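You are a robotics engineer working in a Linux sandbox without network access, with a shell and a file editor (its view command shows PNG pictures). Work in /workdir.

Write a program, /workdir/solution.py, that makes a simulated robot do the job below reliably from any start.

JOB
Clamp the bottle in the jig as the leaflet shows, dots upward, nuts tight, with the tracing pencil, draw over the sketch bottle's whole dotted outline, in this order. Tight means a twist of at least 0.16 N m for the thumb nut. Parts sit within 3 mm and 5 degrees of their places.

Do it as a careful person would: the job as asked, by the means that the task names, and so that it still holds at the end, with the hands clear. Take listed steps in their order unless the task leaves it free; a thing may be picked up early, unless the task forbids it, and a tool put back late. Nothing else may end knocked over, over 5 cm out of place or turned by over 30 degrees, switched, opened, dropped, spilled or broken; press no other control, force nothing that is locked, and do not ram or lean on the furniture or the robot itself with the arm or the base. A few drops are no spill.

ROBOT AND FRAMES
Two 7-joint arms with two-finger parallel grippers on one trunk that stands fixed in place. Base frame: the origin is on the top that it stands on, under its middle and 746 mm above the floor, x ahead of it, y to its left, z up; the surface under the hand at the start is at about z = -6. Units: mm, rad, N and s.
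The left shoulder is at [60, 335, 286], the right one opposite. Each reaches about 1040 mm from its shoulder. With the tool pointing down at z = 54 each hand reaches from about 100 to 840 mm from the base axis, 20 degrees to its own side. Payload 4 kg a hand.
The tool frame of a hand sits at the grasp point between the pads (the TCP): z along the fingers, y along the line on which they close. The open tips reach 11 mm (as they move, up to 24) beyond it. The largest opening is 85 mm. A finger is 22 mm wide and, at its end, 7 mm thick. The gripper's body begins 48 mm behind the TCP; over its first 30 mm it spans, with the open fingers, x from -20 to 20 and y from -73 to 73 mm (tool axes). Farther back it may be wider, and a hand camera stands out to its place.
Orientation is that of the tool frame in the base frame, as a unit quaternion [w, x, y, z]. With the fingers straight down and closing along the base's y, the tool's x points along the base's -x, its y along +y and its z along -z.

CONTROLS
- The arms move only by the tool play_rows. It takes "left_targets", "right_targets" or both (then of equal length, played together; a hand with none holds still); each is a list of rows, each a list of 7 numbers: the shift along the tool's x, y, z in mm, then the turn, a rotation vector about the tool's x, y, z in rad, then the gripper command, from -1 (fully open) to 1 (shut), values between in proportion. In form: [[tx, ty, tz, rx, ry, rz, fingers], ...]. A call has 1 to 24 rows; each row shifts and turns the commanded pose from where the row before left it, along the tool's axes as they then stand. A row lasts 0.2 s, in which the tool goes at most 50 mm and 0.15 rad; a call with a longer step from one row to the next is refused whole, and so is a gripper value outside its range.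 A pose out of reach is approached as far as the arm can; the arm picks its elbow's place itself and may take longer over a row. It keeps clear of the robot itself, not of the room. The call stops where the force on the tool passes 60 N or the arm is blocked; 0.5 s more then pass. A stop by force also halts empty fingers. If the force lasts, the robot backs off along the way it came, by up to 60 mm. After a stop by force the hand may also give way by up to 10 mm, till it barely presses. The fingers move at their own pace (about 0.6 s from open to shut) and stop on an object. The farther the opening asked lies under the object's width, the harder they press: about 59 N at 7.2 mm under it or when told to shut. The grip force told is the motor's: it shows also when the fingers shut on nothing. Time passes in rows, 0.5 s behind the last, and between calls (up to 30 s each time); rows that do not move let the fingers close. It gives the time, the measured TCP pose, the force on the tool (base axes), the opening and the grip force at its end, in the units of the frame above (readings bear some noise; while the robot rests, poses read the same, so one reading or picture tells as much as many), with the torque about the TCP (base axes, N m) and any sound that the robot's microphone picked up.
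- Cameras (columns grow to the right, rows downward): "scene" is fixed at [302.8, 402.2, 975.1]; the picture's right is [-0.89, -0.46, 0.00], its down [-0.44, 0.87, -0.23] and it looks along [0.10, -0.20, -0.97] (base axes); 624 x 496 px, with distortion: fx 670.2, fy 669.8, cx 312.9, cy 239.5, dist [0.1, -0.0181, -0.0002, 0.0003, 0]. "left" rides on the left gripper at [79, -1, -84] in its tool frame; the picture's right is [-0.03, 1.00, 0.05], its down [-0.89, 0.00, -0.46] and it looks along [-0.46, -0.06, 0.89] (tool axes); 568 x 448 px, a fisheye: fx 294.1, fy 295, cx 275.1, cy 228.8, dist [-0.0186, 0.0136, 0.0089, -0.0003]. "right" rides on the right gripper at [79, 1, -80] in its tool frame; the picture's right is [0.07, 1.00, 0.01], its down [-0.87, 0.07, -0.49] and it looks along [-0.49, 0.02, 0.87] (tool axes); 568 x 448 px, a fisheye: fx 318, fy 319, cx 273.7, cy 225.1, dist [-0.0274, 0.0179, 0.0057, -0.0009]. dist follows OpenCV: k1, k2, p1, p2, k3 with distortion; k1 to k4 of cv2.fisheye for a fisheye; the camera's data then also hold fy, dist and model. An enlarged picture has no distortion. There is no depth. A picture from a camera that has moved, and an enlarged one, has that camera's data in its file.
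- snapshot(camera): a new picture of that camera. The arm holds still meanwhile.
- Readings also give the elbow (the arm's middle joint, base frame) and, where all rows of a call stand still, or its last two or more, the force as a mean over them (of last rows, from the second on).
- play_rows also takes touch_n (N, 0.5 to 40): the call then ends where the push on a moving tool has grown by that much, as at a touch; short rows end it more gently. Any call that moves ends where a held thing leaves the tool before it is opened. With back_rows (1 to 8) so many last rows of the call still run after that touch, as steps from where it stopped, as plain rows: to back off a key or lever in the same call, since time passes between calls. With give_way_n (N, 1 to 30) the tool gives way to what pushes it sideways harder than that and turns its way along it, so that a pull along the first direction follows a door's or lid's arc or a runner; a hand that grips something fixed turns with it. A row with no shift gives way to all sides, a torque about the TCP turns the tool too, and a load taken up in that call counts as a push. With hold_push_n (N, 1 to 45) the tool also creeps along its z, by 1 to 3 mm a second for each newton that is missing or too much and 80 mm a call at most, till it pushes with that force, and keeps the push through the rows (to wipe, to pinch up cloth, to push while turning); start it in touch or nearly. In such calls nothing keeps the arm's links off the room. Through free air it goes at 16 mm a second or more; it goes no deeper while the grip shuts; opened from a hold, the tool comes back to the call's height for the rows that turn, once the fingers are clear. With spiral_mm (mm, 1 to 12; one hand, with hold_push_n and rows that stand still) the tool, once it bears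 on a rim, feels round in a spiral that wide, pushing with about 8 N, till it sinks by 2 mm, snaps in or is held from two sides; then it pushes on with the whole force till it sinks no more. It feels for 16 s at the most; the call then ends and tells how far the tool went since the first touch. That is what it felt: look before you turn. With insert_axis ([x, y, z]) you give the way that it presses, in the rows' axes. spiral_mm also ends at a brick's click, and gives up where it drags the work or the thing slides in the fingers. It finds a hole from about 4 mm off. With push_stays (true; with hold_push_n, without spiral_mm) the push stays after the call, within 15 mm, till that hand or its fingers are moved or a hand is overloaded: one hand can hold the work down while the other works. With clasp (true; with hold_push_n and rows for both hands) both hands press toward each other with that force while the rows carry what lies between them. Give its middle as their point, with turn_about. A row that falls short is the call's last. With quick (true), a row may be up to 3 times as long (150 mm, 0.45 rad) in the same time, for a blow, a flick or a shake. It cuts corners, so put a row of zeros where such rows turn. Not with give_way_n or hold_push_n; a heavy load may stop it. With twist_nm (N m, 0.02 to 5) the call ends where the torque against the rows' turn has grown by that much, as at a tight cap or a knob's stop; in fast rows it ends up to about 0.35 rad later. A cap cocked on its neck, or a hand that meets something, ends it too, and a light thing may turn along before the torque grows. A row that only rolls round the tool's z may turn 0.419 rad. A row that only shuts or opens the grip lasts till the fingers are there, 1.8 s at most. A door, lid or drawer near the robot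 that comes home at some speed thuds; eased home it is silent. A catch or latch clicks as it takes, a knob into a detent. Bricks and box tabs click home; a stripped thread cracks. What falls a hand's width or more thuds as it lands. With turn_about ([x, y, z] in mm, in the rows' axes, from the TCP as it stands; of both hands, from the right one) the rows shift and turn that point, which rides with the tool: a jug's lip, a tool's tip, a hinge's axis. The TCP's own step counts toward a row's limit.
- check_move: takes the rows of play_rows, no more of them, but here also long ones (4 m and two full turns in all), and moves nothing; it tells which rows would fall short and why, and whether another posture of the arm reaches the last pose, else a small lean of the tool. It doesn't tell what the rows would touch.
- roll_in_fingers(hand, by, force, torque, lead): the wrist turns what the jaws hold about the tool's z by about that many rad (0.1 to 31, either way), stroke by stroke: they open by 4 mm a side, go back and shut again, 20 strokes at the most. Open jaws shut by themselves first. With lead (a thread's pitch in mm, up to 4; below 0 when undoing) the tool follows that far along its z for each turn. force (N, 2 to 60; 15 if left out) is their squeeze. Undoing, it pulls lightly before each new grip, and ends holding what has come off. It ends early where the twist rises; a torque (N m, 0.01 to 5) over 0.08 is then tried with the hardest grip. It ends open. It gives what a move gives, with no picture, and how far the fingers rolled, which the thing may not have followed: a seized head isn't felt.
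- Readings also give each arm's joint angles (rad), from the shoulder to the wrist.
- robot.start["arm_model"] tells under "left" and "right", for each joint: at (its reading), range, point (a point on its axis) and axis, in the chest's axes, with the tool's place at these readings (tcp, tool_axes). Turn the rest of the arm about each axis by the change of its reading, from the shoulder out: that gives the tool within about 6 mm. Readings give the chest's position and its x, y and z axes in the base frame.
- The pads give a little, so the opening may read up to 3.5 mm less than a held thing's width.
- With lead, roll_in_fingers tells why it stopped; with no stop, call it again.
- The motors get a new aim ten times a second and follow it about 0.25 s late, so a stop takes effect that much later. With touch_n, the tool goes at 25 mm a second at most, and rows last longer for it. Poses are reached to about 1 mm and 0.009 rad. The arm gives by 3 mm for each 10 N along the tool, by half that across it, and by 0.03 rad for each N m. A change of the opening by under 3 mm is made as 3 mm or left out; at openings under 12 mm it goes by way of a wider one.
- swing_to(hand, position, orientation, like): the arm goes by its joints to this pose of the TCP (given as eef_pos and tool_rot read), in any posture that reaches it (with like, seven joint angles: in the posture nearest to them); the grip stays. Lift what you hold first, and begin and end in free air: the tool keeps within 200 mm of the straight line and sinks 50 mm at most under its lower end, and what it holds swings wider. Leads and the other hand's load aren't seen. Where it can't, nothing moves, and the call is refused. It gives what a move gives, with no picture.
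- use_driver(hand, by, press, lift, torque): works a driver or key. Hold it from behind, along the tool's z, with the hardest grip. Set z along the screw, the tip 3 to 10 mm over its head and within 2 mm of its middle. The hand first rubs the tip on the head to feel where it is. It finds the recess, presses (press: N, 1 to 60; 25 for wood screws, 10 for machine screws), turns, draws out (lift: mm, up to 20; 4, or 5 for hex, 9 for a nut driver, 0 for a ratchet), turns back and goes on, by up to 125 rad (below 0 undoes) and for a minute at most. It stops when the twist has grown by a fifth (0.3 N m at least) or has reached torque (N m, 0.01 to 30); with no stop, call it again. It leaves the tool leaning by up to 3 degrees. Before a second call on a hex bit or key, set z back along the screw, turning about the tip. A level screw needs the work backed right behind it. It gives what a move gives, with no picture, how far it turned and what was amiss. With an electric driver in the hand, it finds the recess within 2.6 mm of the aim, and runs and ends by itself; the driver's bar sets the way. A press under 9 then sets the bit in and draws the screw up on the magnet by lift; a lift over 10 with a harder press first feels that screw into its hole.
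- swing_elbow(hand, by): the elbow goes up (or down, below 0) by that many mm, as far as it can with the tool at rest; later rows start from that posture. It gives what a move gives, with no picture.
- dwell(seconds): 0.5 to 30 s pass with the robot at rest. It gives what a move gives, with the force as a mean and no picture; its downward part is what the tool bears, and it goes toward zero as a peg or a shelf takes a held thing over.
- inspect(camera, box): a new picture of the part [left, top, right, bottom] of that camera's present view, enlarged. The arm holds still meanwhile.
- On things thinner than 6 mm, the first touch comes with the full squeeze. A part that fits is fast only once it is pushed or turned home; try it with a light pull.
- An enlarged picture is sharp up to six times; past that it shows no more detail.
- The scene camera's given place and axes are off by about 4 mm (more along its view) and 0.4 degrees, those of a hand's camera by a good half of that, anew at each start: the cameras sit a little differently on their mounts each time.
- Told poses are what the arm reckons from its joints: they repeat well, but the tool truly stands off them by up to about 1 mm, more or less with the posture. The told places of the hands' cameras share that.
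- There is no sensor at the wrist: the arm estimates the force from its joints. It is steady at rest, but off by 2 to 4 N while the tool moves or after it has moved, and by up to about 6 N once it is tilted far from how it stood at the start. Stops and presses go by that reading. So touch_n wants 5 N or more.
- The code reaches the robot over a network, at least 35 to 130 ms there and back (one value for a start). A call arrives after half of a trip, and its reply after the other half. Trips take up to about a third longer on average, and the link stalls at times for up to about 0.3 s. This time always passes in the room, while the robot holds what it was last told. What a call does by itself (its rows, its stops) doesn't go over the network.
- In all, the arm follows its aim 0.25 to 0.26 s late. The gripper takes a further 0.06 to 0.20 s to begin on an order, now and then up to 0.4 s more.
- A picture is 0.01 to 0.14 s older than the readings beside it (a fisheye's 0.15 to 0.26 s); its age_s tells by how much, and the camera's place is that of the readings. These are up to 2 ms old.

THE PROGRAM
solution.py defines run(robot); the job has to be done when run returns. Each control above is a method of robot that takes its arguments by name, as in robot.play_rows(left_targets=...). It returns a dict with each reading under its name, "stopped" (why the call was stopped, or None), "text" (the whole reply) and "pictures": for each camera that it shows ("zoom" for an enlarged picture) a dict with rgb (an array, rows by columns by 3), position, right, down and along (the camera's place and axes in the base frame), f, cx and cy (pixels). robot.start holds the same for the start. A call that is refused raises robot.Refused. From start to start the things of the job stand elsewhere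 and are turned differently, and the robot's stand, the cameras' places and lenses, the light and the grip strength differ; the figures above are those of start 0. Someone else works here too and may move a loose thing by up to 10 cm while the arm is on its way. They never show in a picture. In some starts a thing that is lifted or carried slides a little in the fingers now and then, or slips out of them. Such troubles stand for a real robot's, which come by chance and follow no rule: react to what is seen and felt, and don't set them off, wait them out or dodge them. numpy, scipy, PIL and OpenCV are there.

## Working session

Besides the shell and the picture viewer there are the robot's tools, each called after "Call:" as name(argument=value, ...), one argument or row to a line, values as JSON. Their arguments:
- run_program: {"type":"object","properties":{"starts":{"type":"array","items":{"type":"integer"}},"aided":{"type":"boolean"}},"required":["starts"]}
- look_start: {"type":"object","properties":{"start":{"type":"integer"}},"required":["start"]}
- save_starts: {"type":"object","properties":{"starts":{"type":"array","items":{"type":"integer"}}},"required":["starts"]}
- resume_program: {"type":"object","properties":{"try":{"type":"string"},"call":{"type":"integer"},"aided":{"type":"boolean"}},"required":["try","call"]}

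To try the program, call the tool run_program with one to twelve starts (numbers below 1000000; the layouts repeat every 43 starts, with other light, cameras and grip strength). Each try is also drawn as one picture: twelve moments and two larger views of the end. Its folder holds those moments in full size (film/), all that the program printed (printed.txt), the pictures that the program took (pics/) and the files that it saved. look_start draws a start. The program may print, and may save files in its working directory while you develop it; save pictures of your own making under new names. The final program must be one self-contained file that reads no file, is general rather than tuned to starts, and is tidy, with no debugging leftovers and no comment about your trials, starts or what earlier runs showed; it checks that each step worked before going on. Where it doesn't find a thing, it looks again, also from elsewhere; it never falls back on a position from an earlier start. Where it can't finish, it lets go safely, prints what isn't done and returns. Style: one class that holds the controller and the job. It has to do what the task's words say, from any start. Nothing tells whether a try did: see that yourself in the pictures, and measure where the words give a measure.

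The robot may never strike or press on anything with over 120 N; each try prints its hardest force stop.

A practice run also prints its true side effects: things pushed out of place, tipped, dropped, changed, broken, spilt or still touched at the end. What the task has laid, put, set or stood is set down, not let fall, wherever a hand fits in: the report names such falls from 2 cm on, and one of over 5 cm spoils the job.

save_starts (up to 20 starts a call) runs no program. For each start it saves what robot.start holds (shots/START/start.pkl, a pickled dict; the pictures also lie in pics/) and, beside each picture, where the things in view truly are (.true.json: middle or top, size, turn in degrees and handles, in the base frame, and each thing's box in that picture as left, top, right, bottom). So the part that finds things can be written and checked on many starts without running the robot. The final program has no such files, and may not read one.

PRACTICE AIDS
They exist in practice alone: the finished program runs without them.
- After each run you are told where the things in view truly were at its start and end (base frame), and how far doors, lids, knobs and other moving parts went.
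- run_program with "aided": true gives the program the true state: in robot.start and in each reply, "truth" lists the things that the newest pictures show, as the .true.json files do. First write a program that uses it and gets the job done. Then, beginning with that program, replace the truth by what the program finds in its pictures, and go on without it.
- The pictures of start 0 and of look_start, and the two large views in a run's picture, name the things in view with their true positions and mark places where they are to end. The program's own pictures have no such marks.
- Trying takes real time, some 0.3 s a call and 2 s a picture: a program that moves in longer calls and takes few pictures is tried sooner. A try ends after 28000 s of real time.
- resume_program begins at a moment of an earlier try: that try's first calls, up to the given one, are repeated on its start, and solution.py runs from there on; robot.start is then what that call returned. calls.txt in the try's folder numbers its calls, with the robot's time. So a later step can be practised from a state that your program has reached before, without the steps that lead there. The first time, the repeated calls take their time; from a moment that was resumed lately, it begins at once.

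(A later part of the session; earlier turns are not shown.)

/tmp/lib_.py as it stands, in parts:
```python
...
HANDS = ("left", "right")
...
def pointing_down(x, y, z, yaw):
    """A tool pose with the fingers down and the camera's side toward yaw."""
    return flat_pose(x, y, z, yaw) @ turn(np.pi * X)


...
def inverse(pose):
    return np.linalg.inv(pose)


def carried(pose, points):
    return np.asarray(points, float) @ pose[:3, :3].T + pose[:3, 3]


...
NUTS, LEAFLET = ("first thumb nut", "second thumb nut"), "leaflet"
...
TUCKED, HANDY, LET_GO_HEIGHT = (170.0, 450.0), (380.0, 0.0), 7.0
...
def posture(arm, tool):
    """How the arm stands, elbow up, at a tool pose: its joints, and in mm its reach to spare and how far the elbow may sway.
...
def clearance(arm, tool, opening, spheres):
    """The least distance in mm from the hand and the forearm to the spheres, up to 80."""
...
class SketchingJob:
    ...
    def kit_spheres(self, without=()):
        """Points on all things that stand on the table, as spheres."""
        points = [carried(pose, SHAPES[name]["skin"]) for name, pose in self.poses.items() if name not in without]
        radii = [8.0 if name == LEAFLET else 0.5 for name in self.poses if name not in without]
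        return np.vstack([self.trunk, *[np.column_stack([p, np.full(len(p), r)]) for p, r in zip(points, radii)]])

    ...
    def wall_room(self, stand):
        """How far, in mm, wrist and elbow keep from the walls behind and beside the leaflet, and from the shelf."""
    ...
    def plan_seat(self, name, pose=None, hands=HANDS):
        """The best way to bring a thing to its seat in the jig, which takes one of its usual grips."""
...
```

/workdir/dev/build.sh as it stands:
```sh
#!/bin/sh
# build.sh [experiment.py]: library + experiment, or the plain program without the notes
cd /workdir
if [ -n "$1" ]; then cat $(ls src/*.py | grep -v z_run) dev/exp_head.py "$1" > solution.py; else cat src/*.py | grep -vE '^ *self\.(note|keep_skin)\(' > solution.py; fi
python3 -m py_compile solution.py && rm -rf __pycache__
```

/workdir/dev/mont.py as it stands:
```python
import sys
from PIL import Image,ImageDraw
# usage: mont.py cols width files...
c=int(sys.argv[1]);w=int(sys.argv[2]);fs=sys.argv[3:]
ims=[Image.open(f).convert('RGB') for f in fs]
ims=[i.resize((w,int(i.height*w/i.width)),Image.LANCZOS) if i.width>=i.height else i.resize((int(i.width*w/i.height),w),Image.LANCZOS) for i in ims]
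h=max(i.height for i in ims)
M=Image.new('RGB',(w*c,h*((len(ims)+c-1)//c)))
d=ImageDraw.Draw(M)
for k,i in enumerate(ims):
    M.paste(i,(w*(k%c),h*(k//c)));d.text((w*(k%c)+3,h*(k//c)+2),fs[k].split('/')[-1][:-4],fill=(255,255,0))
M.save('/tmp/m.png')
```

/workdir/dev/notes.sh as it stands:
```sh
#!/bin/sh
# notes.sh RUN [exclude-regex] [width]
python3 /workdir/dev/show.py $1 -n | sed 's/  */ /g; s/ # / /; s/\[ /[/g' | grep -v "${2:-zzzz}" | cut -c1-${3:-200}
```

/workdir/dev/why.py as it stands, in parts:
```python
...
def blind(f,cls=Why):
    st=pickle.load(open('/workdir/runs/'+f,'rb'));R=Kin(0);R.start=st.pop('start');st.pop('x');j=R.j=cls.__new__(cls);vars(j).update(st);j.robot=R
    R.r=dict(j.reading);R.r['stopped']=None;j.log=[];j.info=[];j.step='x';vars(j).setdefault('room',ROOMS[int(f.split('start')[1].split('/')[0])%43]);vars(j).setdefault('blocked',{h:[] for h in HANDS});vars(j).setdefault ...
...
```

```bash
cd /workdir/dev && export OMP_NUM_THREADS=1 && cat > /tmp/t29.py <<'E'
import sys;sys.path.insert(0,'/workdir/dev')
from why import *
j=blind('044_start158/end.pkl')
print(j.room.round(2), TUCKED)
print(carried(inverse(j.room),j.arms['left']['shoulder']))
arm=j.arms['left'];kit=j.kit_spheres()
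for r,h in (TUCKED,(240,380),(320,250),(450,250),(600,380),(750,300)):
    out=[]
    for az in np.linspace(-2.6,2.6,27):
        x,y=arm['shoulder'][:2]+r*np.array([np.cos(az),np.sin(az)]);p=pointing_down(x,y,j.table+h,az);st=posture(arm,p)
        out.append('%d/%d'%(j.wall_room(st),clearance(arm,p,85,kit)))
    print(r,h,' '.join(out[:18]))
for h in HANDS:print(h,{k:(v if np.isscalar(v) else '') for k,v in j.plan_seat(NUTS[1],hands=[h]).items()})
E
python3 /tmp/t29.py; ls ../runs/044_start158/ ../runs/044_start158/film | head -40
```

```text
[[  1.     0.06   0.   456.08]
 [ -0.06   1.     0.   279.9 ]
 [  0.     0.     1.    -6.  ]
 [  0.     0.     0.     1.  ]] (170.0, 450.0)
[-398.8    25.38  291.8 ]
170.0 450.0 -129/42 -129/42 -129/42 -129/42 -129/42 -129/42 -129/42 -129/42 -129/42 -129/42 -129/42 -129/42 -109/42 -81/42 -84/42 -116/42 -144/42 -169/42
240 380 -132/42 -143/38 -146/14 -146/-3 -146/14 -146/42 -146/42 -146/42 -146/42 -140/42 -128/42 -114/42 -100/42 -85/42 -102/42 -129/42 -163/42 -197/42
320 250 -65/42 -58/34 -53/-13 -49/-42 -47/-34 -46/-20 -47/30 -50/42 -55/42 -60/42 -67/42 -75/16 -84/-19 -93/-3 -101/-7 -158/42 -212/42 -258/42
450 250 0/42 24/34 44/-32 58/-34 67/15 69/29 65/20 54/42 38/42 17/42 -8/42 -37/42 -68/4 -100/0 -132/-3 -216/42 -292/42 -357/42
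600 380 82/42 129/35 166/-39 193/-27 209/15 213/0 205/0 185/42 154/42 114/42 65/42 10/42 -22/42 -53/42 -171/42 -283/42 -384/42 -471/42
750 300 129/42 188/42 236/7 271/-57 291/-12 296/-7 286/1 261/42 221/42 170/42 107/34 103/17 87/12 -62/21 -210/40 -350/42 -476/42 -585/42
left {'merit': np.float64(21.0), 'hand': 'left', 'grip': '', 'width': 24, 'gape': 20, 'place': ''}
right {'merit': np.float64(16.5), 'hand': 'right', 'grip': '', 'width': 24, 'gape': 20, 'place': ''}
../runs/044_start158/:
calls.txt
end.pkl
film
film.png
pics
printed.txt
solution.py
spy.jsonl
upset.pkl

../runs/044_start158/film:
00_0s.png
01_21s.png
02_36s.png
03_53s.png
04_76s.png
05_99s.png
06_124s.png
07_157s.png
08_195s.png
09_230s.png
10_286s.png
11_347s.png
```

```bash
cd /workdir/dev && export OMP_NUM_THREADS=1 && (nohup sh -c 'python3 kin.py 0 > /tmp/kin0_b.txt 2>&1; python3 t_relay.py 1 > /tmp/relay1_b.txt 2>&1; python3 kin.py 2 > /tmp/kin2_b.txt 2>&1' >/dev/null 2>&1 &) ; cat x_job.py exp_head.py; sleep 570; cat /tmp/kin0_b.txt | cut -c1-170
```

```text
class Late(Exception):pass
class Job(Noted):
    def attempt(s,step,tries=4):return super().attempt(step,tries)
    def rest(s,*a):
        if s.reading['time']>3000 and not getattr(s,'late',0):s.late=1;raise Late()
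        super().rest(*a)
    def steps(s):
        for title,step in super().steps():
            def go(title=title,step=step):
                s.note('STEP',title,round(s.reading['time']))
                if not s.spoilt and title in('fitting the belly chock','tightening the first thumb nut','tracing the outline'):save_state(s,title[:3]+'.pkl')
                step()
            yield title,go
    def recover(s):
        s.ntr=getattr(s,'ntr',0)+1
        if s.ntr<5:save_state(s,f'trouble{s.ntr}.pkl')
        super().recover()
def run(robot):
    import traceback
    robot=Spy(robot);j=Job(robot)
    try:j.run()
    except Exception:r=traceback.format_exc();robot.note('CRASH',r);print('CRASH',r[-100:])
    j.late=1;save_state(j,'end.pkl')


import sys, pickle
sys.path.insert(0, '/workdir/dev')
from spy import Spy
np.set_printoptions(precision=2, suppress=True, linewidth=200)
import lay
def layout_of(start):
    tr=start['truth']
    def key(t):return (t['name'],round(t['centre'][0]),round(t['centre'][1]))
    def score(i):
        T=lay.truth(i);return sum(any(t['name']==u['name'] and abs(np.subtract(t['centre'][:2],u['centre'][:2])).max()<3 for u in T) for t in tr)
    return max(range(43),key=score)
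def true_pose(t):
    x,y,z=t['centre'];a=np.radians(t['yaw']);n=t['name'];f=t['foot_top_z'][0]
    if n=='sketch bottle':return flat_pose(x,y,z,a-np.pi/2)
    if n in('belly chock','neck chock','clamp bar'):return flat_pose(x,y,f,a+np.pi/2)
    return flat_pose(x,y,f,a)
def set_truth(j,T):
    nuts=list(NUTS)
    for t in T:
        n=t['name'];P=true_pose(t)
        if n=='thumb nut':
            if nuts:j.poses[nuts.pop(0)]=P
        elif n=='sketching leaflet':j.poses[LEAFLET]=P@shift(0,-t['size'][1]/2)
        elif n in SHAPES and n!=REST:j.poses[n]=P
    if BOTTLE in j.poses:j.poses[REST]=j.poses[BOTTLE]
    if PENCIL in j.poses:j.poses.setdefault(PENCIL_BLOCK,j.poses[PENCIL]@shift(z=-12))
    j.table=j.poses[JIG][2,3]
def resumed(cls,robot,run):
    st=pickle.load(open(f'/workdir/runs/{run}','rb'));j=cls.__new__(cls);now=robot.start
    robot.start=st.pop('start');x=st.pop('x');vars(j).update(st);j.robot=robot;j.rest()
    j.aims={h:j.tool(h) for h in HANDS};return j,x
def save_state(j,name,x=None):
    j.rest();j.robot.note('saved',name);pickle.dump({k:v for k,v in vars(j).items() if k not in('robot',)}|{'start':j.robot.start,'x':x},open(name,'wb'))
class Noted(SketchingJob):
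    def note(s,*a):s.robot.note(*a)
    def keep_skin(s,skin):
        s.nskin=getattr(s,'nskin',0)+1;cv2.imwrite(f'skin{s.nskin}.png',(skin[...,::-1]*200).clip(0,255).astype(np.uint8))
class Aided(Noted):
    def search(s,name):
        s.rest(2);s.robot.snapshot(camera='scene');T=list(s.robot.truth);s.robot.snapshot(camera=s.busy);T+=s.robot.truth
        c=[true_pose(t) for t in T if t['name'] in name];s.note('search',name,len(c))
        s.move_record(name,min(c,key=lambda P:norm(P[:3,3]-s.poses[name][:3,3])))
0/0 sim 722 cpu 26 r23/9/B r23/9/B r13 true 99 worst 7 
1/0 sim 818 cpu 31 r19/9/B r21/9/B r-1 true 15 worst -3 
2/0 sim 877 cpu 37 l-2/5/P r18/9/B r-38 PRESS true 99 worst 2 
3/0 sim 782 cpu 27 l19/9/B l23/9/B l10 true 25 worst -1 
4/0 sim 792 cpu 29 l23/9/B l23/9/B l13 true 99 worst 4 relay first thumb nut -inf shift jig base 212
5/0 sim 805 cpu 34 l23/9/B l2/9/B r-0 true (7, 'tight', 'grip_nut', '[ 20 -70 -69]', '[-62 -21 -86]') worst -11 relay clamp bar -7 l>U[ 228 -366]
6/0 sim 899 cpu 73 l14/9/B l14/9/B l14 PAST true 18 worst -2 
7/0 sim 867 cpu 30 r17/9/B l17/9/B l-45 PRESS true 99 worst (-3, 'fitting the ', 'trunk', 'mount>bring_over>feel>move') relay belly chock 27 r>U[291 115]
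8/0 sim 810 cpu 24 r8/9/B l23/9/B r-17 true 13 worst -5 
9/0 sim 772 cpu 25 r17/9/B r23/9/B r14 true 99 worst 1 
10/0 sim 890 cpu 27 r17/5/B l20/9/B r-42 PRESS true 99 worst 0 
11/0 sim 763 cpu 38 r2/9/B l5/9/B l-47 PRESS true 99 worst 2 
12/0 sim 856 cpu 27 r-15/3/B r23/9/B r5 true 30 worst -6 
13/0 sim 847 cpu 29 l22/9/B l14/9/B l-0 true 8 worst -12 relay clamp bar 3 l>U[139 165]
14/0 sim 792 cpu 23 r25/9/B r23/9/B l14 true 99 worst 3 
15/0 sim 980 cpu 61 r-17/5/P r-23/5/P r-3 PAST true 13 worst -5 shift jig base 127 [tightsecond thumb nut: urn the second thumb nut]
16/0 sim 805 cpu 26 l23/9/B l28/9/B l7 true 99 worst 4 
17/0 sim 789 cpu 30 l16/9/B r17/9/B r-1 true 18 worst -7 relay clamp bar 16 l>U[ 286 -139]
18/0 sim 782 cpu 24 l23/9/B l28/9/B l10 true 99 worst 3 
19/0 sim 1113 cpu 101 r18/5/B r4/9/B PAST r-7 PAST true (7, 'tight', 'grip_nut', '[ 20 -70 -69]', '[-62 -21 -86]') worst -10 
20/0 sim 959 cpu 71 l22/9/B PAST r19/5/B l11 PAST true 99 worst 1 
21/0 sim 892 cpu 59 r23/9/B r17/9/B l-1 PAST true 8 worst -12 
22/0 sim 729 cpu 40 r7/9/B r28/9/B r4 true 99 worst 1 
23/0 sim 856 cpu 31 l17/9/B l23/9/B l-6 true 20 worst -6 
24/0 sim 763 cpu 26 l23/9/B l23/9/B l13 true 99 worst 5 
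25/0 sim 846 cpu 37 l16/9/B r17/9/B l-9 true 11 worst -18 
26/0 sim 804 cpu 28 l17/9/B l23/9/B l-0 true 17 worst -4 
```

```bash
cd /workdir/dev && ./build.sh dev/x_job.py
```

```text
(no output)
```

Call:
run_program(
  starts=[406,409,416,417,418,420,425,426,429,432,434,441],
)

```text
start 406: the program ran to its end; ended at 2401 s after 2076 calls; force stops 0; side effects: none; picture: runs/045_start406/film.png
truly, at the start (base frame, mm): jig base middle [274.0, -366.0, 48.0], turned 148.0 degrees; belly chock middle [630.0, -269.0, 13.0], turned 45.0 degrees; neck chock middle [401.0, -136.0, 18.0], turned -75.0 degrees; sketch bottle middle [545.0, -549.0, 36.0], turned -21.0 degrees; clamp bar middle [118.0, -4.0, 10.0], turned 121.0 degrees; thumb nut middle [435.0, -224.0, 5.0], turned -140.0 degrees; thumb nut middle [172.0, -105.0, 5.0], turned -18.0 degrees; tracing pencil middle [509.0, -417.0, 66.0], turned 78.0 degrees; bottle rest middle [548.0, -540.0, 15.0], turned -111.0 degrees; pencil block middle [509.0, -417.0, 21.0], turned -63.0 degrees; sketching leaflet middle [602.0, -3.0, 135.0], turned -35.0 degrees
truly, at the end (base frame, mm): jig base middle [273.0, -365.0, 48.0], turned 148.0 degrees; belly chock middle [236.0, -342.0, 33.0], turned -32.0 degrees; neck chock middle [328.0, -400.0, 37.0], turned 148.0 degrees; sketch bottle middle [273.0, -365.0, 57.0], turned -123.0 degrees; clamp bar middle [329.0, -400.0, 69.0], turned -32.0 degrees; thumb nut middle [348.0, -368.0, 88.0], turned 40.0 degrees; thumb nut middle [308.0, -431.0, 88.0], turned 167.0 degrees; tracing pencil middle [509.0, -417.0, 66.0], turned -94.0 degrees; pencil block middle [509.0, -416.0, 21.0], turned -60.0 degrees; bottle rest middle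 [547.0, -540.0, 15.0], turned -111.0 degrees
The bottle is clamped, its outline is traced and the pencil is back in its block.

start 409: the program ran to its end; ended at 1774 s after 1623 calls; force stops 0; side effects: none; picture: runs/045_start409/film.png
truly, at the start (base frame, mm): jig base middle [316.0, -346.0, 44.0], turned 82.0 degrees; belly chock middle [368.0, -116.0, 9.0], turned 98.0 degrees; neck chock middle [363.0, -508.0, 14.0], turned 132.0 degrees; sketch bottle middle [555.0, -529.0, 33.0], turned -55.0 degrees; clamp bar middle [301.0, -58.0, 6.0], turned 166.0 degrees; thumb nut middle [147.0, -177.0, 1.0], turned 4.0 degrees; thumb nut middle [216.0, -143.0, 1.0], turned 131.0 degrees; tracing pencil middle [510.0, -405.0, 62.0], turned 92.0 degrees; sketching leaflet middle [534.0, -38.0, 134.0], turned -45.0 degrees; pencil block middle [510.0, -405.0, 17.0], turned -50.0 degrees; bottle rest middle [563.0, -523.0, 11.0], turned -145.0 degrees
truly, at the end (base frame, mm): jig base middle [316.0, -346.0, 44.0], turned 82.0 degrees; belly chock middle [322.0, -302.0, 29.0], turned 82.0 degrees; neck chock middle [307.0, -411.0, 34.0], turned -98.0 degrees; sketch bottle middle [316.0, -346.0, 54.0], turned 172.0 degrees; clamp bar middle [307.0, -411.0, 66.0], turned 82.0 degrees; thumb nut middle [271.0, -405.0, 85.0], turned 177.0 degrees; thumb nut middle [344.0, -415.0, 85.0], turned -169.0 degrees; tracing pencil middle [510.0, -405.0, 62.0], turned -118.0 degrees; pencil block middle [510.0, -405.0, 17.0], turned -50.0 degrees; sketching leaflet middle [534.0, -38.0, 134.0], turned -45.0 degrees; bottle rest middle [563.0, -523.0, 11.0], turned -145.0 degrees
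The bottle is clamped, its outline is traced and the pencil is back in its block.

start 416: the program ran to its end; ended at 2301 s after 2016 calls; force stops 0; side effects: none; picture: runs/045_start416/film.png
truly, at the start (base frame, mm): jig base middle [335.0, 8.0, 44.0], turned 96.0 degrees; belly chock middle [483.0, -70.0, 9.0], turned 144.0 degrees; neck chock middle [97.0, -211.0, 14.0], turned 115.0 degrees; sketch bottle middle [778.0, -113.0, 33.0], turned 12.0 degrees; clamp bar middle [392.0, -244.0, 6.0], turned 62.0 degrees; thumb nut middle [481.0, 73.0, 1.0], turned 157.0 degrees; thumb nut middle [154.0, -27.0, 1.0], turned 92.0 degrees; tracing pencil middle [609.0, -37.0, 62.0], turned 51.0 degrees; sketching leaflet middle [472.0, 283.0, 136.0], turned 7.0 degrees; pencil block middle [609.0, -37.0, 17.0], turned 10.0 degrees; bottle rest middle [777.0, -103.0, 11.0], turned -78.0 degrees
truly, at the end (base frame, mm): jig base middle [335.0, 10.0, 44.0], turned 97.0 degrees; belly chock middle [330.0, 54.0, 29.0], turned -83.0 degrees; neck chock middle [343.0, -55.0, 34.0], turned -83.0 degrees; sketch bottle middle [335.0, 11.0, 54.0], turned -174.0 degrees; clamp bar middle [343.0, -55.0, 66.0], turned 97.0 degrees; thumb nut middle [306.0, -59.0, 85.0], turned -126.0 degrees; thumb nut middle [379.0, -50.0, 85.0], turned 166.0 degrees; tracing pencil middle [608.0, -37.0, 62.0], turned -150.0 degrees; pencil block middle [609.0, -37.0, 17.0], turned 10.0 degrees; sketching leaflet middle [472.0, 283.0, 136.0], turned 7.0 degrees
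The bottle is clamped, its outline is traced and the pencil is back in its block.

start 417: the program ran to its end; ended at 2132 s after 1854 calls; force stops 1, the hardest at 64 N; side effects: none; picture: runs/045_start417/film.png
truly, at the start (base frame, mm): jig base middle [323.0, -329.0, 50.0], turned 19.0 degrees; belly chock middle [79.0, -142.0, 15.0], turned -59.0 degrees; neck chock middle [256.0, -104.0, 20.0], turned -81.0 degrees; sketch bottle middle [534.0, -527.0, 39.0], turned -20.0 degrees; clamp bar middle [405.0, -195.0, 12.0], turned 69.0 degrees; thumb nut middle [173.0, -229.0, 7.0], turned -53.0 degrees; thumb nut middle [244.0, 35.0, 7.0], turned -43.0 degrees; tracing pencil middle [564.0, -304.0, 68.0], turned 10.0 degrees; sketching leaflet middle [567.0, -16.0, 125.0], turned -45.0 degrees; bottle rest middle [537.0, -518.0, 17.0], turned -110.0 degrees; pencil block middle [564.0, -304.0, 23.0], turned -33.0 degrees
truly, at the end (base frame, mm): jig base middle [326.0, -327.0, 50.0], turned 17.0 degrees; belly chock middle [368.0, -314.0, 35.0], turned -163.0 degrees; neck chock middle [264.0, -346.0, 40.0], turned -163.0 degrees; sketch bottle middle [326.0, -327.0, 60.0], turned 107.0 degrees; clamp bar middle [263.0, -346.0, 72.0], turned 17.0 degrees; thumb nut middle [253.0, -311.0, 91.0], turned -25.0 degrees; thumb nut middle [275.0, -381.0, 91.0], turned -49.0 degrees; tracing pencil middle [564.0, -303.0, 68.0], turned -175.0 degrees; pencil block middle [564.0, -304.0, 23.0], turned -33.0 degrees; bottle rest middle [538.0, -518.0, 17.0], turned -110.0 degrees; sketching leaflet middle [567.0, -16.0, 125.0], turned -45.0 degrees
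The bottle is clamped, its outline is traced and the pencil is back in its block.

start 418: the program ran to its end; ended at 2436 s after 2075 calls; force stops 0; side effects: none; picture: runs/045_start418/film.png
truly, at the start (base frame, mm): jig base middle [172.0, 151.0, 40.0], turned -86.0 degrees; belly chock middle [266.0, 300.0, 5.0], turned -7.0 degrees; neck chock middle [336.0, 38.0, 10.0], turned -30.0 degrees; sketch bottle middle [126.0, -187.0, 29.0], turned -73.0 degrees; clamp bar middle [52.0, 159.0, 2.0], turned 146.0 degrees; thumb nut middle [286.0, 384.0, -3.0], turned 128.0 degrees; thumb nut middle [317.0, 152.0, -3.0], turned 59.0 degrees; tracing pencil middle [152.0, -48.0, 58.0], turned -12.0 degrees; sketching leaflet middle [502.0, 133.0, 115.0], turned -91.0 degrees; pencil block middle [152.0, -48.0, 13.0], turned -104.0 degrees; bottle rest middle [135.0, -184.0, 7.0], turned -163.0 degrees
truly, at the end (base frame, mm): jig base middle [198.0, 113.0, 40.0], turned -63.0 degrees; belly chock middle [218.0, 74.0, 25.0], turned -63.0 degrees; neck chock middle [168.0, 171.0, 30.0], turned -63.0 degrees; sketch bottle middle [198.0, 112.0, 50.0], turned 27.0 degrees; clamp bar middle [168.0, 171.0, 62.0], turned -63.0 degrees; thumb nut middle [135.0, 154.0, 81.0], turned 138.0 degrees; thumb nut middle [201.0, 188.0, 81.0], turned -8.0 degrees; tracing pencil middle [151.0, -48.0, 58.0], turned -119.0 degrees; art brush middle [490.0, -461.0, 119.0], turned -97.0 degrees; art brush middle [502.0, -460.0, 119.0], turned -64.0 degrees; art brush middle [514.0, -447.0, 119.0], turned -17.0 degrees; art brush middle [512.0, -433.0, 117.0], turned -20.0 degrees; sketching brush holder middle [493.0, -440.0, 67.0], turned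 -115.0 degrees; pencil block middle [151.0, -48.0, 13.0], turned -104.0 degrees; bottle rest middle [135.0, -184.0, 7.0], turned -163.0 degrees; acrylic tub middle [637.0, -525.0, 27.0], turned -60.0 degrees
The bottle is clamped, its outline is traced and the pencil is back in its block.

start 420: the program ran to its end; ended at 1900 s after 1636 calls; force stops 0; side effects: none; picture: runs/045_start420/film.png
truly, at the start (base frame, mm): jig base middle [370.0, -267.0, 45.0], turned -43.0 degrees; belly chock middle [381.0, -85.0, 10.0], turned 113.0 degrees; neck chock middle [163.0, -57.0, 15.0], turned -63.0 degrees; sketch bottle middle [502.0, -519.0, 34.0], turned -70.0 degrees; clamp bar middle [506.0, -182.0, 7.0], turned -78.0 degrees; thumb nut middle [235.0, -391.0, 2.0], turned 164.0 degrees; thumb nut middle [433.0, -110.0, 2.0], turned 145.0 degrees; tracing pencil middle [581.0, -307.0, 63.0], turned -104.0 degrees; sketching leaflet middle [572.0, 16.0, 132.0], turned -41.0 degrees; bottle rest middle [511.0, -516.0, 12.0], turned -160.0 degrees; pencil block middle [581.0, -307.0, 18.0], turned -38.0 degrees
truly, at the end (base frame, mm): jig base middle [371.0, -267.0, 45.0], turned -43.0 degrees; belly chock middle [403.0, -298.0, 30.0], turned 137.0 degrees; neck chock middle [324.0, -223.0, 35.0], turned -43.0 degrees; sketch bottle middle [371.0, -268.0, 55.0], turned 47.0 degrees; clamp bar middle [323.0, -222.0, 67.0], turned -43.0 degrees; thumb nut middle [349.0, -196.0, 86.0], turned 92.0 degrees; thumb nut middle [298.0, -249.0, 86.0], turned 73.0 degrees; tracing pencil middle [580.0, -307.0, 63.0], turned 44.0 degrees; pencil block middle [581.0, -307.0, 18.0], turned -38.0 degrees; bottle rest middle [511.0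, -516.0, 12.0], turned -160.0 degrees; sketching leaflet middle [572.0, 16.0, 132.0], turned -41.0 degrees
The bottle is clamped, its outline is traced and the pencil is back in its block.

start 425: the program ran to its end; ended at 2441 s after 2128 calls; force stops 6, the hardest at 80 N; side effects: none; picture: runs/045_start425/film.png
truly, at the start (base frame, mm): jig base middle [444.0, -239.0, 46.0], turned 50.0 degrees; belly chock middle [280.0, -185.0, 11.0], turned -51.0 degrees; neck chock middle [220.0, -329.0, 16.0], turned -82.0 degrees; sketch bottle middle [516.0, -527.0, 35.0], turned -54.0 degrees; clamp bar middle [486.0, -405.0, 8.0], turned -89.0 degrees; thumb nut middle [106.0, -145.0, 3.0], turned 159.0 degrees; thumb nut middle [157.0, -91.0, 3.0], turned 15.0 degrees; tracing pencil middle [564.0, -337.0, 64.0], turned -87.0 degrees; bottle rest middle [524.0, -522.0, 13.0], turned -144.0 degrees; sketching leaflet middle [576.0, -26.0, 128.0], turned -37.0 degrees; pencil block middle [564.0, -337.0, 19.0], turned -41.0 degrees
truly, at the end (base frame, mm): jig base middle [444.0, -238.0, 46.0], turned 50.0 degrees; belly chock middle [472.0, -204.0, 31.0], turned -130.0 degrees; neck chock middle [402.0, -287.0, 36.0], turned 50.0 degrees; sketch bottle middle [444.0, -237.0, 56.0], turned 140.0 degrees; clamp bar middle [402.0, -288.0, 68.0], turned 50.0 degrees; thumb nut middle [374.0, -264.0, 87.0], turned -162.0 degrees; thumb nut middle [430.0, -311.0, 87.0], turned 43.0 degrees; tracing pencil middle [564.0, -338.0, 64.0], turned -87.0 degrees; sketching leaflet middle [576.0, -26.0, 128.0], turned -37.0 degrees; pencil block middle [563.0, -337.0, 19.0], turned -41.0 degrees; bottle rest middle [524.0, -522.0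, 13.0], turned -144.0 degrees
The bottle is clamped, its outline is traced and the pencil is back in its block.

start 426: the program ran to its end; ended at 2367 s after 2135 calls; force stops 0; side effects: none; picture: runs/045_start426/film.png
truly, at the start (base frame, mm): jig base middle [320.0, -197.0, 48.0], turned 71.0 degrees; belly chock middle [420.0, -375.0, 13.0], turned 56.0 degrees; neck chock middle [161.0, -119.0, 18.0], turned 116.0 degrees; sketch bottle middle [544.0, -447.0, 37.0], turned -28.0 degrees; clamp bar middle [150.0, 19.0, 10.0], turned 71.0 degrees; thumb nut middle [116.0, -60.0, 5.0], turned 109.0 degrees; thumb nut middle [260.0, -58.0, 5.0], turned 171.0 degrees; tracing pencil middle [503.0, -259.0, 66.0], turned -48.0 degrees; sketching leaflet middle [548.0, 13.0, 138.0], turned -56.0 degrees; bottle rest middle [548.0, -439.0, 15.0], turned -118.0 degrees; pencil block middle [503.0, -259.0, 21.0], turned -36.0 degrees
truly, at the end (base frame, mm): jig base middle [318.0, -195.0, 48.0], turned 70.0 degrees; belly chock middle [333.0, -153.0, 33.0], turned 70.0 degrees; neck chock middle [296.0, -256.0, 38.0], turned -110.0 degrees; sketch bottle middle [318.0, -194.0, 58.0], turned 160.0 degrees; clamp bar middle [296.0, -256.0, 70.0], turned 70.0 degrees; thumb nut middle [261.0, -243.0, 89.0], turned 161.0 degrees; thumb nut middle [331.0, -268.0, 89.0], turned -140.0 degrees; tracing pencil middle [501.0, -258.0, 66.0], turned 127.0 degrees; pencil block middle [501.0, -258.0, 21.0], turned -36.0 degrees; sketching leaflet middle [548.0, 13.0, 138.0], turned -56.0 degrees
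The bottle is clamped, its outline is traced and the pencil is back in its block.

start 429: the program ran to its end; ended at 1884 s after 1678 calls; force stops 0; side effects: none; picture: runs/045_start429/film.png
truly, at the start (base frame, mm): jig base middle [215.0, -168.0, 43.0], turned -82.0 degrees; belly chock middle [361.0, -166.0, 8.0], turned -154.0 degrees; neck chock middle [38.0, -194.0, 13.0], turned 13.0 degrees; sketch bottle middle [134.0, -451.0, 31.0], turned -109.0 degrees; clamp bar middle [245.0, 153.0, 5.0], turned 104.0 degrees; thumb nut middle [340.0, -9.0, 0.0], turned -101.0 degrees; thumb nut middle [376.0, 60.0, 0.0], turned -9.0 degrees; tracing pencil middle [292.0, -371.0, 61.0], turned 153.0 degrees; sketching leaflet middle [561.0, -150.0, 131.0], turned -78.0 degrees; art brush middle [622.0, -801.0, 125.0], turned -150.0 degrees; art brush middle [630.0, -811.0, 125.0], turned -118.0 degrees; art brush middle [649.0, -812.0, 125.0], turned -70.0 degrees; art brush middle [658.0, -803.0, 123.0], turned -74.0 degrees; sketching brush holder middle [641.0, -791.0, 71.0], turned -168.0 degrees; pencil block middle [292.0, -371.0, 16.0], turned -111.0 degrees; acrylic tub middle [720.0, -654.0, 31.0], turned -56.0 degrees
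truly, at the end (base frame, mm): jig base middle [218.0, -174.0, 43.0], turned -84.0 degrees; belly chock middle [222.0, -218.0, 28.0], turned -84.0 degrees; neck chock middle [212.0, -109.0, 32.0], turned -84.0 degrees; sketch bottle middle [218.0, -173.0, 52.0], turned 5.0 degrees; clamp bar middle [212.0, -109.0, 64.0], turned 96.0 degrees; thumb nut middle [249.0, -106.0, 83.0], turned 145.0 degrees; thumb nut middle [175.0, -113.0, 83.0], turned -116.0 degrees; tracing pencil middle [294.0, -370.0, 61.0], turned 85.0 degrees; pencil block middle [293.0, -370.0, 16.0], turned -111.0 degrees; bottle rest middle [143.0, -454.0, 10.0], turned 161.0 degrees; sketching leaflet middle [561.0, -150.0, 131.0], turned -78.0 degrees
The bottle is clamped, its outline is traced and the pencil is back in its block.

start 432: the program ran to its end; ended at 2161 s after 1865 calls; force stops 0; side effects: none; picture: runs/045_start432/film.png
truly, at the start (base frame, mm): jig base middle [181.0, -77.0, 44.0], turned 112.0 degrees; belly chock middle [300.0, 180.0, 9.0], turned -136.0 degrees; neck chock middle [95.0, 203.0, 14.0], turned 164.0 degrees; sketch bottle middle [246.0, -376.0, 33.0], turned -76.0 degrees; clamp bar middle [201.0, -287.0, 6.0], turned 68.0 degrees; thumb nut middle [373.0, -10.0, 1.0], turned -155.0 degrees; thumb nut middle [467.0, 212.0, 1.0], turned -130.0 degrees; tracing pencil middle [385.0, -206.0, 62.0], turned -172.0 degrees; sketching leaflet middle [559.0, -27.0, 119.0], turned -101.0 degrees; pencil block middle [385.0, -206.0, 17.0], turned -62.0 degrees; bottle rest middle [255.0, -374.0, 11.0], turned -166.0 degrees; art brush middle [685.0, -635.0, 124.0], turned -17.0 degrees; art brush middle [678.0, -645.0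, 124.0], turned -49.0 degrees
truly, at the end (base frame, mm): jig base middle [180.0, -75.0, 44.0], turned 112.0 degrees; belly chock middle [164.0, -34.0, 29.0], turned -68.0 degrees; neck chock middle [204.0, -135.0, 34.0], turned -68.0 degrees; sketch bottle middle [180.0, -74.0, 54.0], turned -158.0 degrees; clamp bar middle [204.0, -136.0, 66.0], turned 112.0 degrees; thumb nut middle [169.0, -149.0, 85.0], turned -44.0 degrees; thumb nut middle [238.0, -121.0, 85.0], turned -20.0 degrees; tracing pencil middle [384.0, -206.0, 62.0], turned 177.0 degrees; pencil block middle [385.0, -205.0, 17.0], turned -62.0 degrees; sketching leaflet middle [559.0, -27.0, 119.0], turned -101.0 degrees; bottle rest middle [255.0, -374.0, 11.0], turned -166.0 degrees
The bottle is clamped, its outline is traced and the pencil is back in its block.

start 434: the program ran to its end; ended at 1817 s after 1627 calls; force stops 0; side effects: none; picture: runs/045_start434/film.png
truly, at the start (base frame, mm): jig base middle [300.0, -229.0, 43.0], turned -50.0 degrees; belly chock middle [193.0, -16.0, 8.0], turned 140.0 degrees; neck chock middle [283.0, -490.0, 13.0], turned -13.0 degrees; sketch bottle middle [543.0, -465.0, 31.0], turned -28.0 degrees; clamp bar middle [384.0, -137.0, 5.0], turned -35.0 degrees; thumb nut middle [132.0, -286.0, 0.0], turned -106.0 degrees; thumb nut middle [146.0, -105.0, 0.0], turned 34.0 degrees; tracing pencil middle [458.0, -319.0, 61.0], turned 120.0 degrees; sketching leaflet middle [547.0, -2.0, 121.0], turned -56.0 degrees; pencil block middle [458.0, -319.0, 16.0], turned -58.0 degrees; bottle rest middle [547.0, -456.0, 10.0], turned -118.0 degrees
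truly, at the end (base frame, mm): jig base middle [300.0, -230.0, 43.0], turned -50.0 degrees; belly chock middle [329.0, -264.0, 28.0], turned 130.0 degrees; neck chock middle [258.0, -181.0, 33.0], turned 130.0 degrees; sketch bottle middle [300.0, -231.0, 52.0], turned 40.0 degrees; clamp bar middle [258.0, -180.0, 65.0], turned -50.0 degrees; thumb nut middle [230.0, -204.0, 84.0], turned -155.0 degrees; thumb nut middle [287.0, -157.0, 84.0], turned -33.0 degrees; tracing pencil middle [457.0, -321.0, 61.0], turned 31.0 degrees; pencil block middle [457.0, -320.0, 16.0], turned -58.0 degrees; bottle rest middle [546.0, -456.0, 10.0], turned -118.0 degrees; sketching leaflet middle [547.0, -2.0, 121.0], turned -56.0 degrees
The bottle is clamped, its outline is traced and the pencil is back in its block.

start 441: the program ran to its end; ended at 1948 s after 1743 calls; force stops 0; side effects: none; picture: runs/045_start441/film.png
truly, at the start (base frame, mm): jig base middle [298.0, -322.0, 47.0], turned -177.0 degrees; belly chock middle [367.0, -96.0, 12.0], turned -124.0 degrees; neck chock middle [230.0, -102.0, 17.0], turned -45.0 degrees; sketch bottle middle [484.0, -491.0, 36.0], turned -10.0 degrees; clamp bar middle [616.0, -551.0, 9.0], turned -44.0 degrees; thumb nut middle [394.0, -173.0, 4.0], turned -39.0 degrees; thumb nut middle [210.0, 13.0, 4.0], turned 112.0 degrees; tracing pencil middle [531.0, -248.0, 65.0], turned -109.0 degrees; sketching leaflet middle [547.0, -54.0, 133.0], turned -42.0 degrees; bottle rest middle [485.0, -482.0, 14.0], turned -100.0 degrees; pencil block middle [531.0, -248.0, 20.0], turned -69.0 degrees
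truly, at the end (base frame, mm): jig base middle [298.0, -321.0, 47.0], turned -179.0 degrees; belly chock middle [254.0, -322.0, 32.0], turned -179.0 degrees; neck chock middle [363.0, -319.0, 37.0], turned -179.0 degrees; sketch bottle middle [297.0, -321.0, 57.0], turned -89.0 degrees; clamp bar middle [363.0, -319.0, 69.0], turned -179.0 degrees; thumb nut middle [363.0, -356.0, 88.0], turned 139.0 degrees; thumb nut middle [362.0, -282.0, 88.0], turned -33.0 degrees; tracing pencil middle [530.0, -249.0, 65.0], turned -93.0 degrees; pencil block middle [531.0, -248.0, 20.0], turned -69.0 degrees; sketching leaflet middle [547.0, -54.0, 133.0], turned -42.0 degrees; bottle rest middle [485.0, -482.0, 14.0], turned -100.0 degrees
The bottle is clamped, its outline is traced and the pencil is back in its block.
```

```bash
cd /workdir/dev; S="406 409 416 417 418 420 425 426 429 432 434 441"; for s in $S; do echo "== $s leant $(grep -c leant ../runs/045_start$s/spy.jsonl)"; ./notes.sh 045_start$s | grep -E "TROUBLE|shift|relay| tight " | cut -c1-110 | tr '\n' ';'; ./notes.sh 045_start$s | grep -E "^[0-9]+ bottle [0-9]+ " | tail -1; done; python3 mont.py 3 600 $(for s in $S; do ls -v ../runs/045_start$s/skin*.png | tail -1; done); grep -c . /tmp/kin0_b.txt /tmp/kin2_b.txt; grep -E "FAIL|REACH" /tmp/kin0_b.txt /tmp/kin2_b.txt | cut -c1-300; tail -3 /tmp/relay1_b.txt | cut -c1-300
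```

```text
== 406 leant 5
171 TROUBLE the neck chock slipped out of the fingers;188 relay neck chock -8.583860952887864 [0. 0. 1. 331.41 -100.81 4.66];880 tight 0.3042881532227462;1168 tight 0.28953685365294557;1274 TROUBLE the left hand was stopped on its way;1295 TROUBLE the left hand was stopped on its way;2071 bottle 44 0.3 -1.0
== 409 leant 0
686 tight 0.34683442214856486;870 tight 0.30693464619965966;1621 bottle 44 0.4 -0.7
== 416 leant 0
124 TROUBLE the fingers missed the neck chock;820 tight 0.3282048384591488;1036 tight 0.20332409546085742;1077 TROUBLE there is no clear way for the right hand;2014 bottle 44 -0.0 -1.2
== 417 leant 0
208 TROUBLE the right hand was stopped on its way;215 TROUBLE the left hand was stopped on its way;226 TROUBLE the left hand was stopped on its way;809 tight 0.3080548335751129;1018 tight 0.38732571947248723;1852 bottle 44 0.2 -0.2
== 418 leant 0
576 TROUBLE the second thumb nut doesn't sit in its place;967 tight 0.29684756097560977;984 shift jig base 139.16740621142876 True;1017 TROUBLE there is no room to turn the second thumb nut;1309 tight 0.3225565775090524;2074 bottle 44 0.4 -0.8
== 420 leant 0
162 TROUBLE the fingers missed the neck chock;655 tight 0.3104859287054409;822 tight 0.2964417740469076;1634 bottle 44 0.1 -0.1
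== 425 leant 0
404 TROUBLE the first thumb nut slipped out of the fingers;466 TROUBLE the fingers missed the first thumb nut;722 TROUBLE the work can't be held still;747 TROUBLE the left hand was stopped on its way;984 tight 0.34751867465389696;1058 TROUBLE the work can't be held still;1304 tight 0.3943337835751775;2123 bottle 44 -0.4 -0.8
== 426 leant 0
152 TROUBLE something is in the way of the neck chock;995 tight 0.31966495461060684;1230 tight 0.33746428571428577;2133 bottle 44 0.7 -0.2
== 429 leant 0
678 tight 0.40793964737793853;869 tight 0.31072235910893675;1676 bottle 44 2.1 0.1
== 432 leant 0
811 tight 0.30855608839576465;1008 tight 0.35756814921090385;1864 bottle 44 -0.4 -0.8
== 434 leant 0
672 tight 0.29950066844919787;851 tight 0.4045147378097678;1625 bottle 44 0.2 -0.1
== 441 leant 0
393 TROUBLE the fingers missed the first thumb nut;756 tight 0.34960821756677524;955 tight 0.33687925824175824;1741 bottle 44 -0.4 0.5
/tmp/kin0_b.txt:43
/tmp/kin2_b.txt:43
/tmp/kin0_b.txt:29/0 sim 867 cpu 62 l8/9/B l23/9/B r-47 PAST PRESS true 13 worst -11 REACH(findifinding the kit roll)
/tmp/kin2_b.txt:29/2 sim 866 cpu 65 r12/9/B l23/9/B r-38 PAST PRESS true 10 worst -7 REACH(findifinding the kit roll)
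40/1 first  D [240  53] cpu 22 w -1 R 18 l>E[  58 -178] R -9 r>U[331 -43]
41/1 neck c D [361   8] cpu 9 w 39 R 14 l>E[334 209]
42/1 second E [367  83] cpu 12 w 13 R 18 r>E[319  22] R 18 r>U[412 188]
```

View /tmp/m.png

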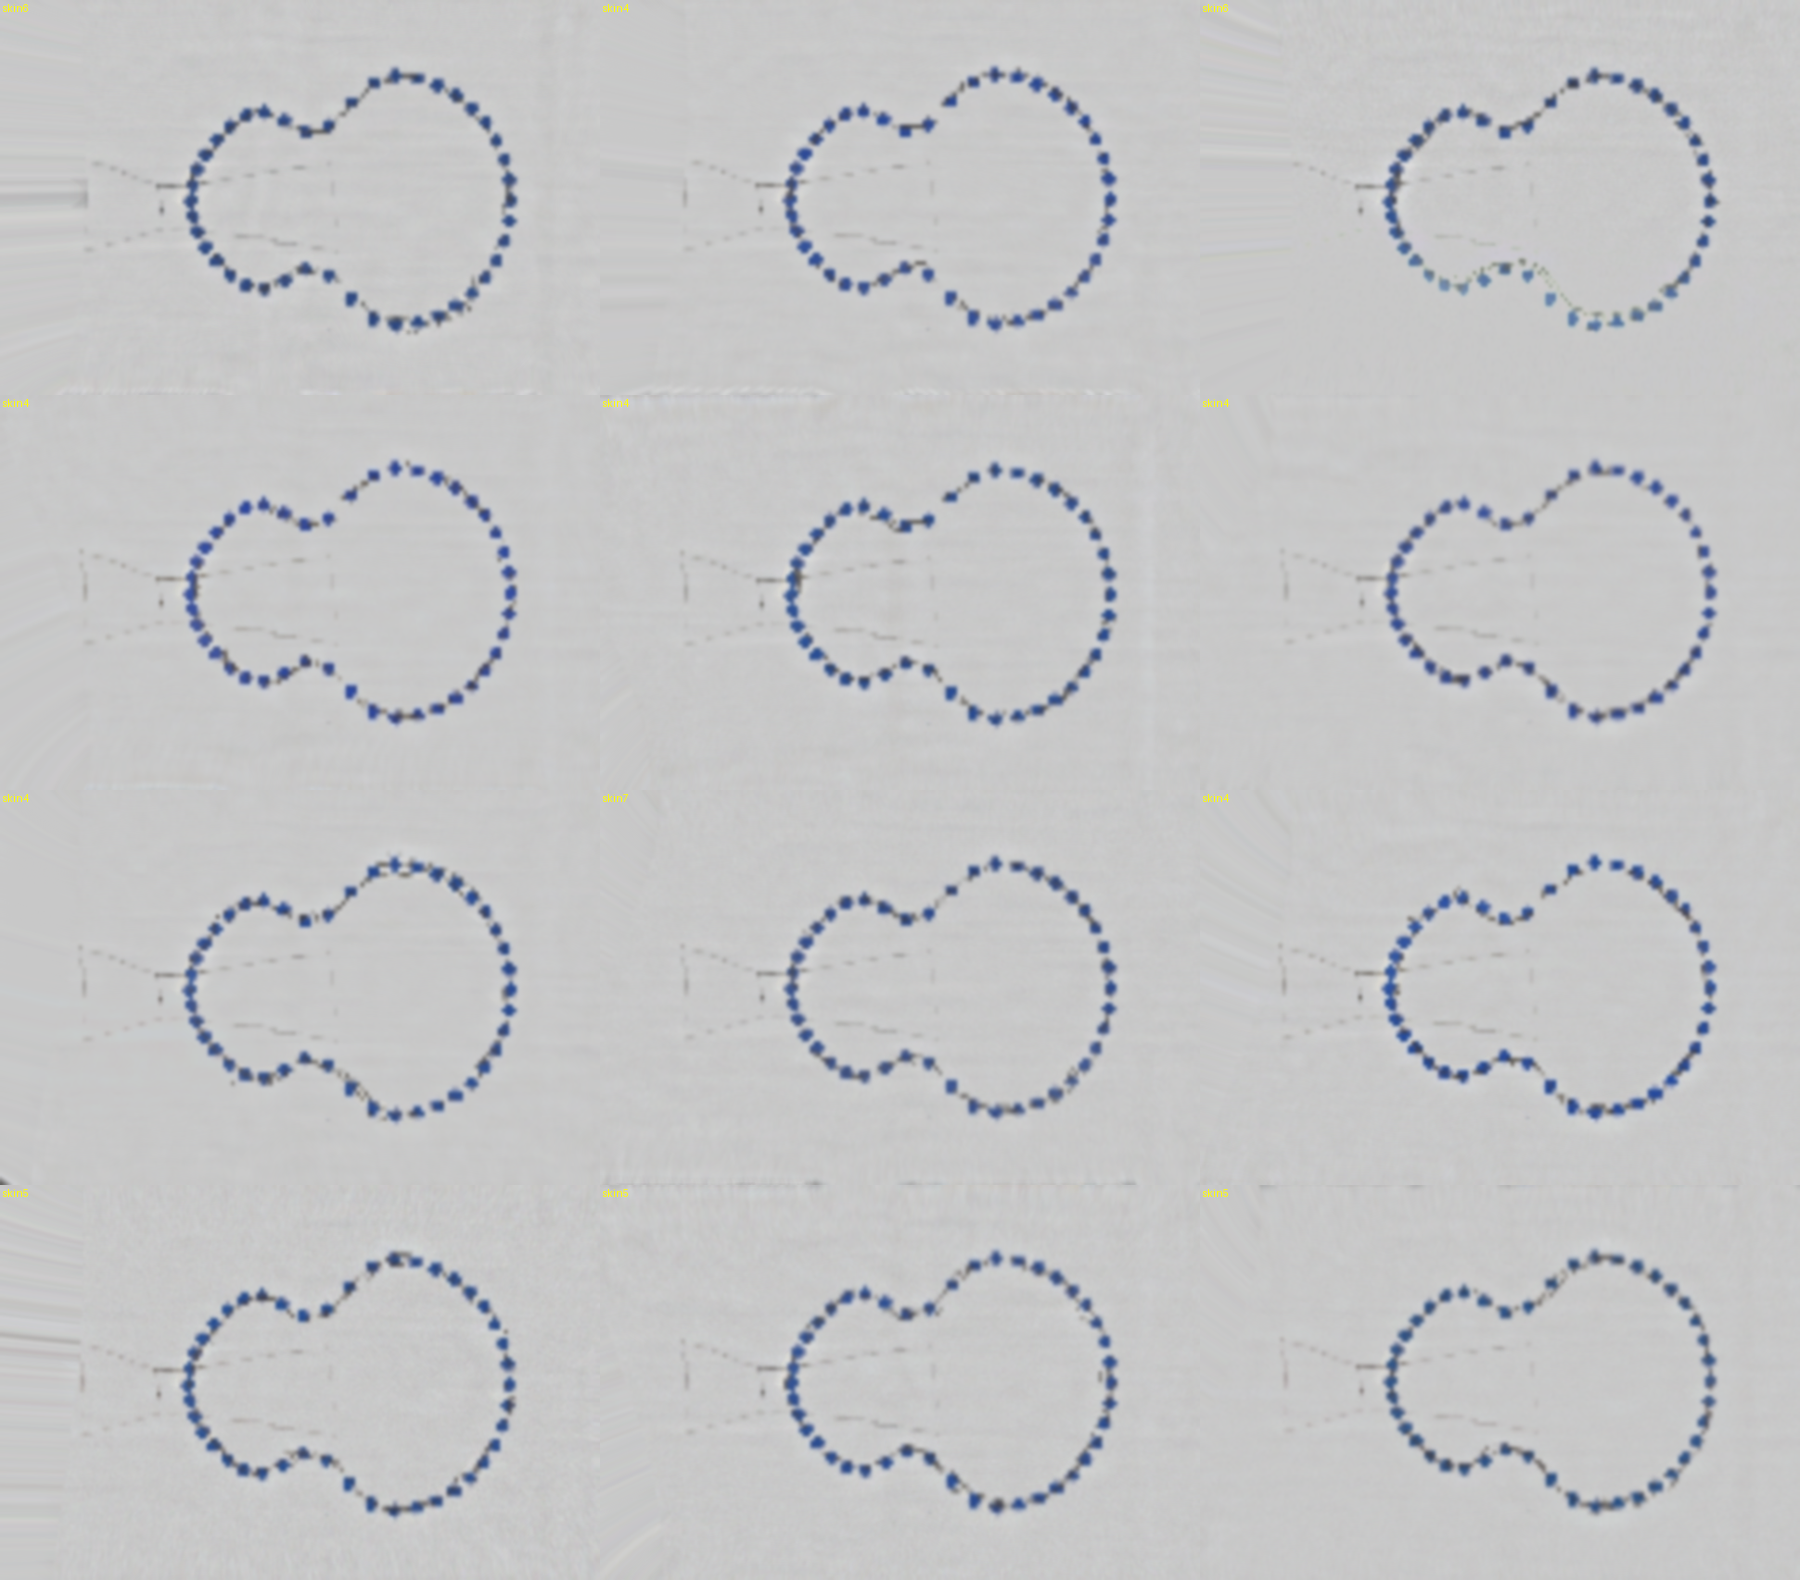

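```bash
cd /workdir/dev && python3 mont.py 2 700 $(for s in 409 417 418 429; do echo ../runs/045_start$s/$(./notes.sh 045_start$s | grep -E "^[0-9]+ skin " | tail -1 | awk '{print $3}'); done); python3 leans.py 045_start406 2>&1 | cut -c1-260 | tail -12; cat s.sh jt.py leans.py | head -50
```

```text
045_start406 19 35 left wrist leant  25 N sh [-619. -155.  288.] el [-751. -199.  684.] wr [-512.    3.  708.] tcp [-533.   38.  401.] cam [-466.   86.  503.] [ 0.48 -0.35  0.4 ]
045_start406 19 1270 left wrist leant  34 N sh [-619. -155.  288.] el [-520. -220.  693.] wr [-770.  -29.  678.] tcp [-783.  -22.  368.] cam [-856.   11.  472.] [-1.8  -0.27 -0.11]
045_start406 19 1291 left wrist leant  37 N sh [-619. -155.  288.] el [-542. -328.  666.] wr [-643.  -36.  724.] tcp [-680.   32.  424.] cam [-588.   40.  518.] [-1.2  -0.45 -0.09]
#!/bin/sh
python3 /workdir/dev/show.py "$@" | sed 's/  */ /g; s/ # / /; s/\[ /[/g; s/play_r //; s/seconds=//; s/stopped in row//'
import json,sys,numpy as np
np.set_printoptions(precision=2,suppress=True,linewidth=200)
run,h,a,b=sys.argv[1],sys.argv[2],int(sys.argv[3]),int(sys.argv[4])
L=[e for e in map(json.loads,open(f'/workdir/runs/{run}/spy.jsonl'))]
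last=None;k=0
for e in L:
    if not a<=e['n']<=b:continue
    if 'note' in e:
        if e['note'].startswith(('STEP','TROUBLE','draw','screw')):print(e['n'],e['note'][:120])
        continue
    r=e['r']
    if h+'_joint angles' not in r:continue
    q=np.array(r[h+'_joint angles'])
    if last is None or np.abs(q-last).max()>0.06 or r.get('stopped'):
        k+=1;print(e['n'],e['call'][:7],len(e['kw'].get(h+'_targets',[])),round(e['kw'].get('by',0)),q,np.round(r[h+'_eef_pos']),np.round(r[h+'_elbow']),(r.get('stopped') or '')[:40],[k[:60] for k in r if 'lean' in k or 'reach' in k])
    last=q
from offplan import *
import json,glob
for d in sorted(glob.glob('/workdir/runs/%s*'%sys.argv[1])):
    if not os.path.exists(d+'/spy.jsonl'):continue
    E=list(map(json.loads,open(d+'/spy.jsonl')));L=None;shown=-99
    for e in E:
        r=e.get('r',{})
        for k in r:
            if 'leant' in k and e['n']>shown+5:
                shown=e['n']
                if L is None:
                    i=int(d.split('start')[1])%43;L=pickle.load(open('/workdir/dev/room_frames.pkl','rb'))[i]
                h='left' if 'left' in k else 'right';T=shift(*r[h+'_eef_pos']);T[:3,:3]=Rotation.from_quat(np.roll(r[h+'_tool_rot'],-1)).as_matrix()
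                P=carried(inverse(L),[[60,335 if h=='left' else -335,286],r[h+'_elbow'],carried(T,(0,0,-310)),T[:3,3],carried(T,(85,0,-100))]).round()
                print(d[14:],i,e['n'],k[4:20],k[-5:],'sh',P[0],'el',P[1],'wr',P[2],'tcp',P[3],'cam',P[4],np.array(r[h+'_joint angles'])[:3])
```

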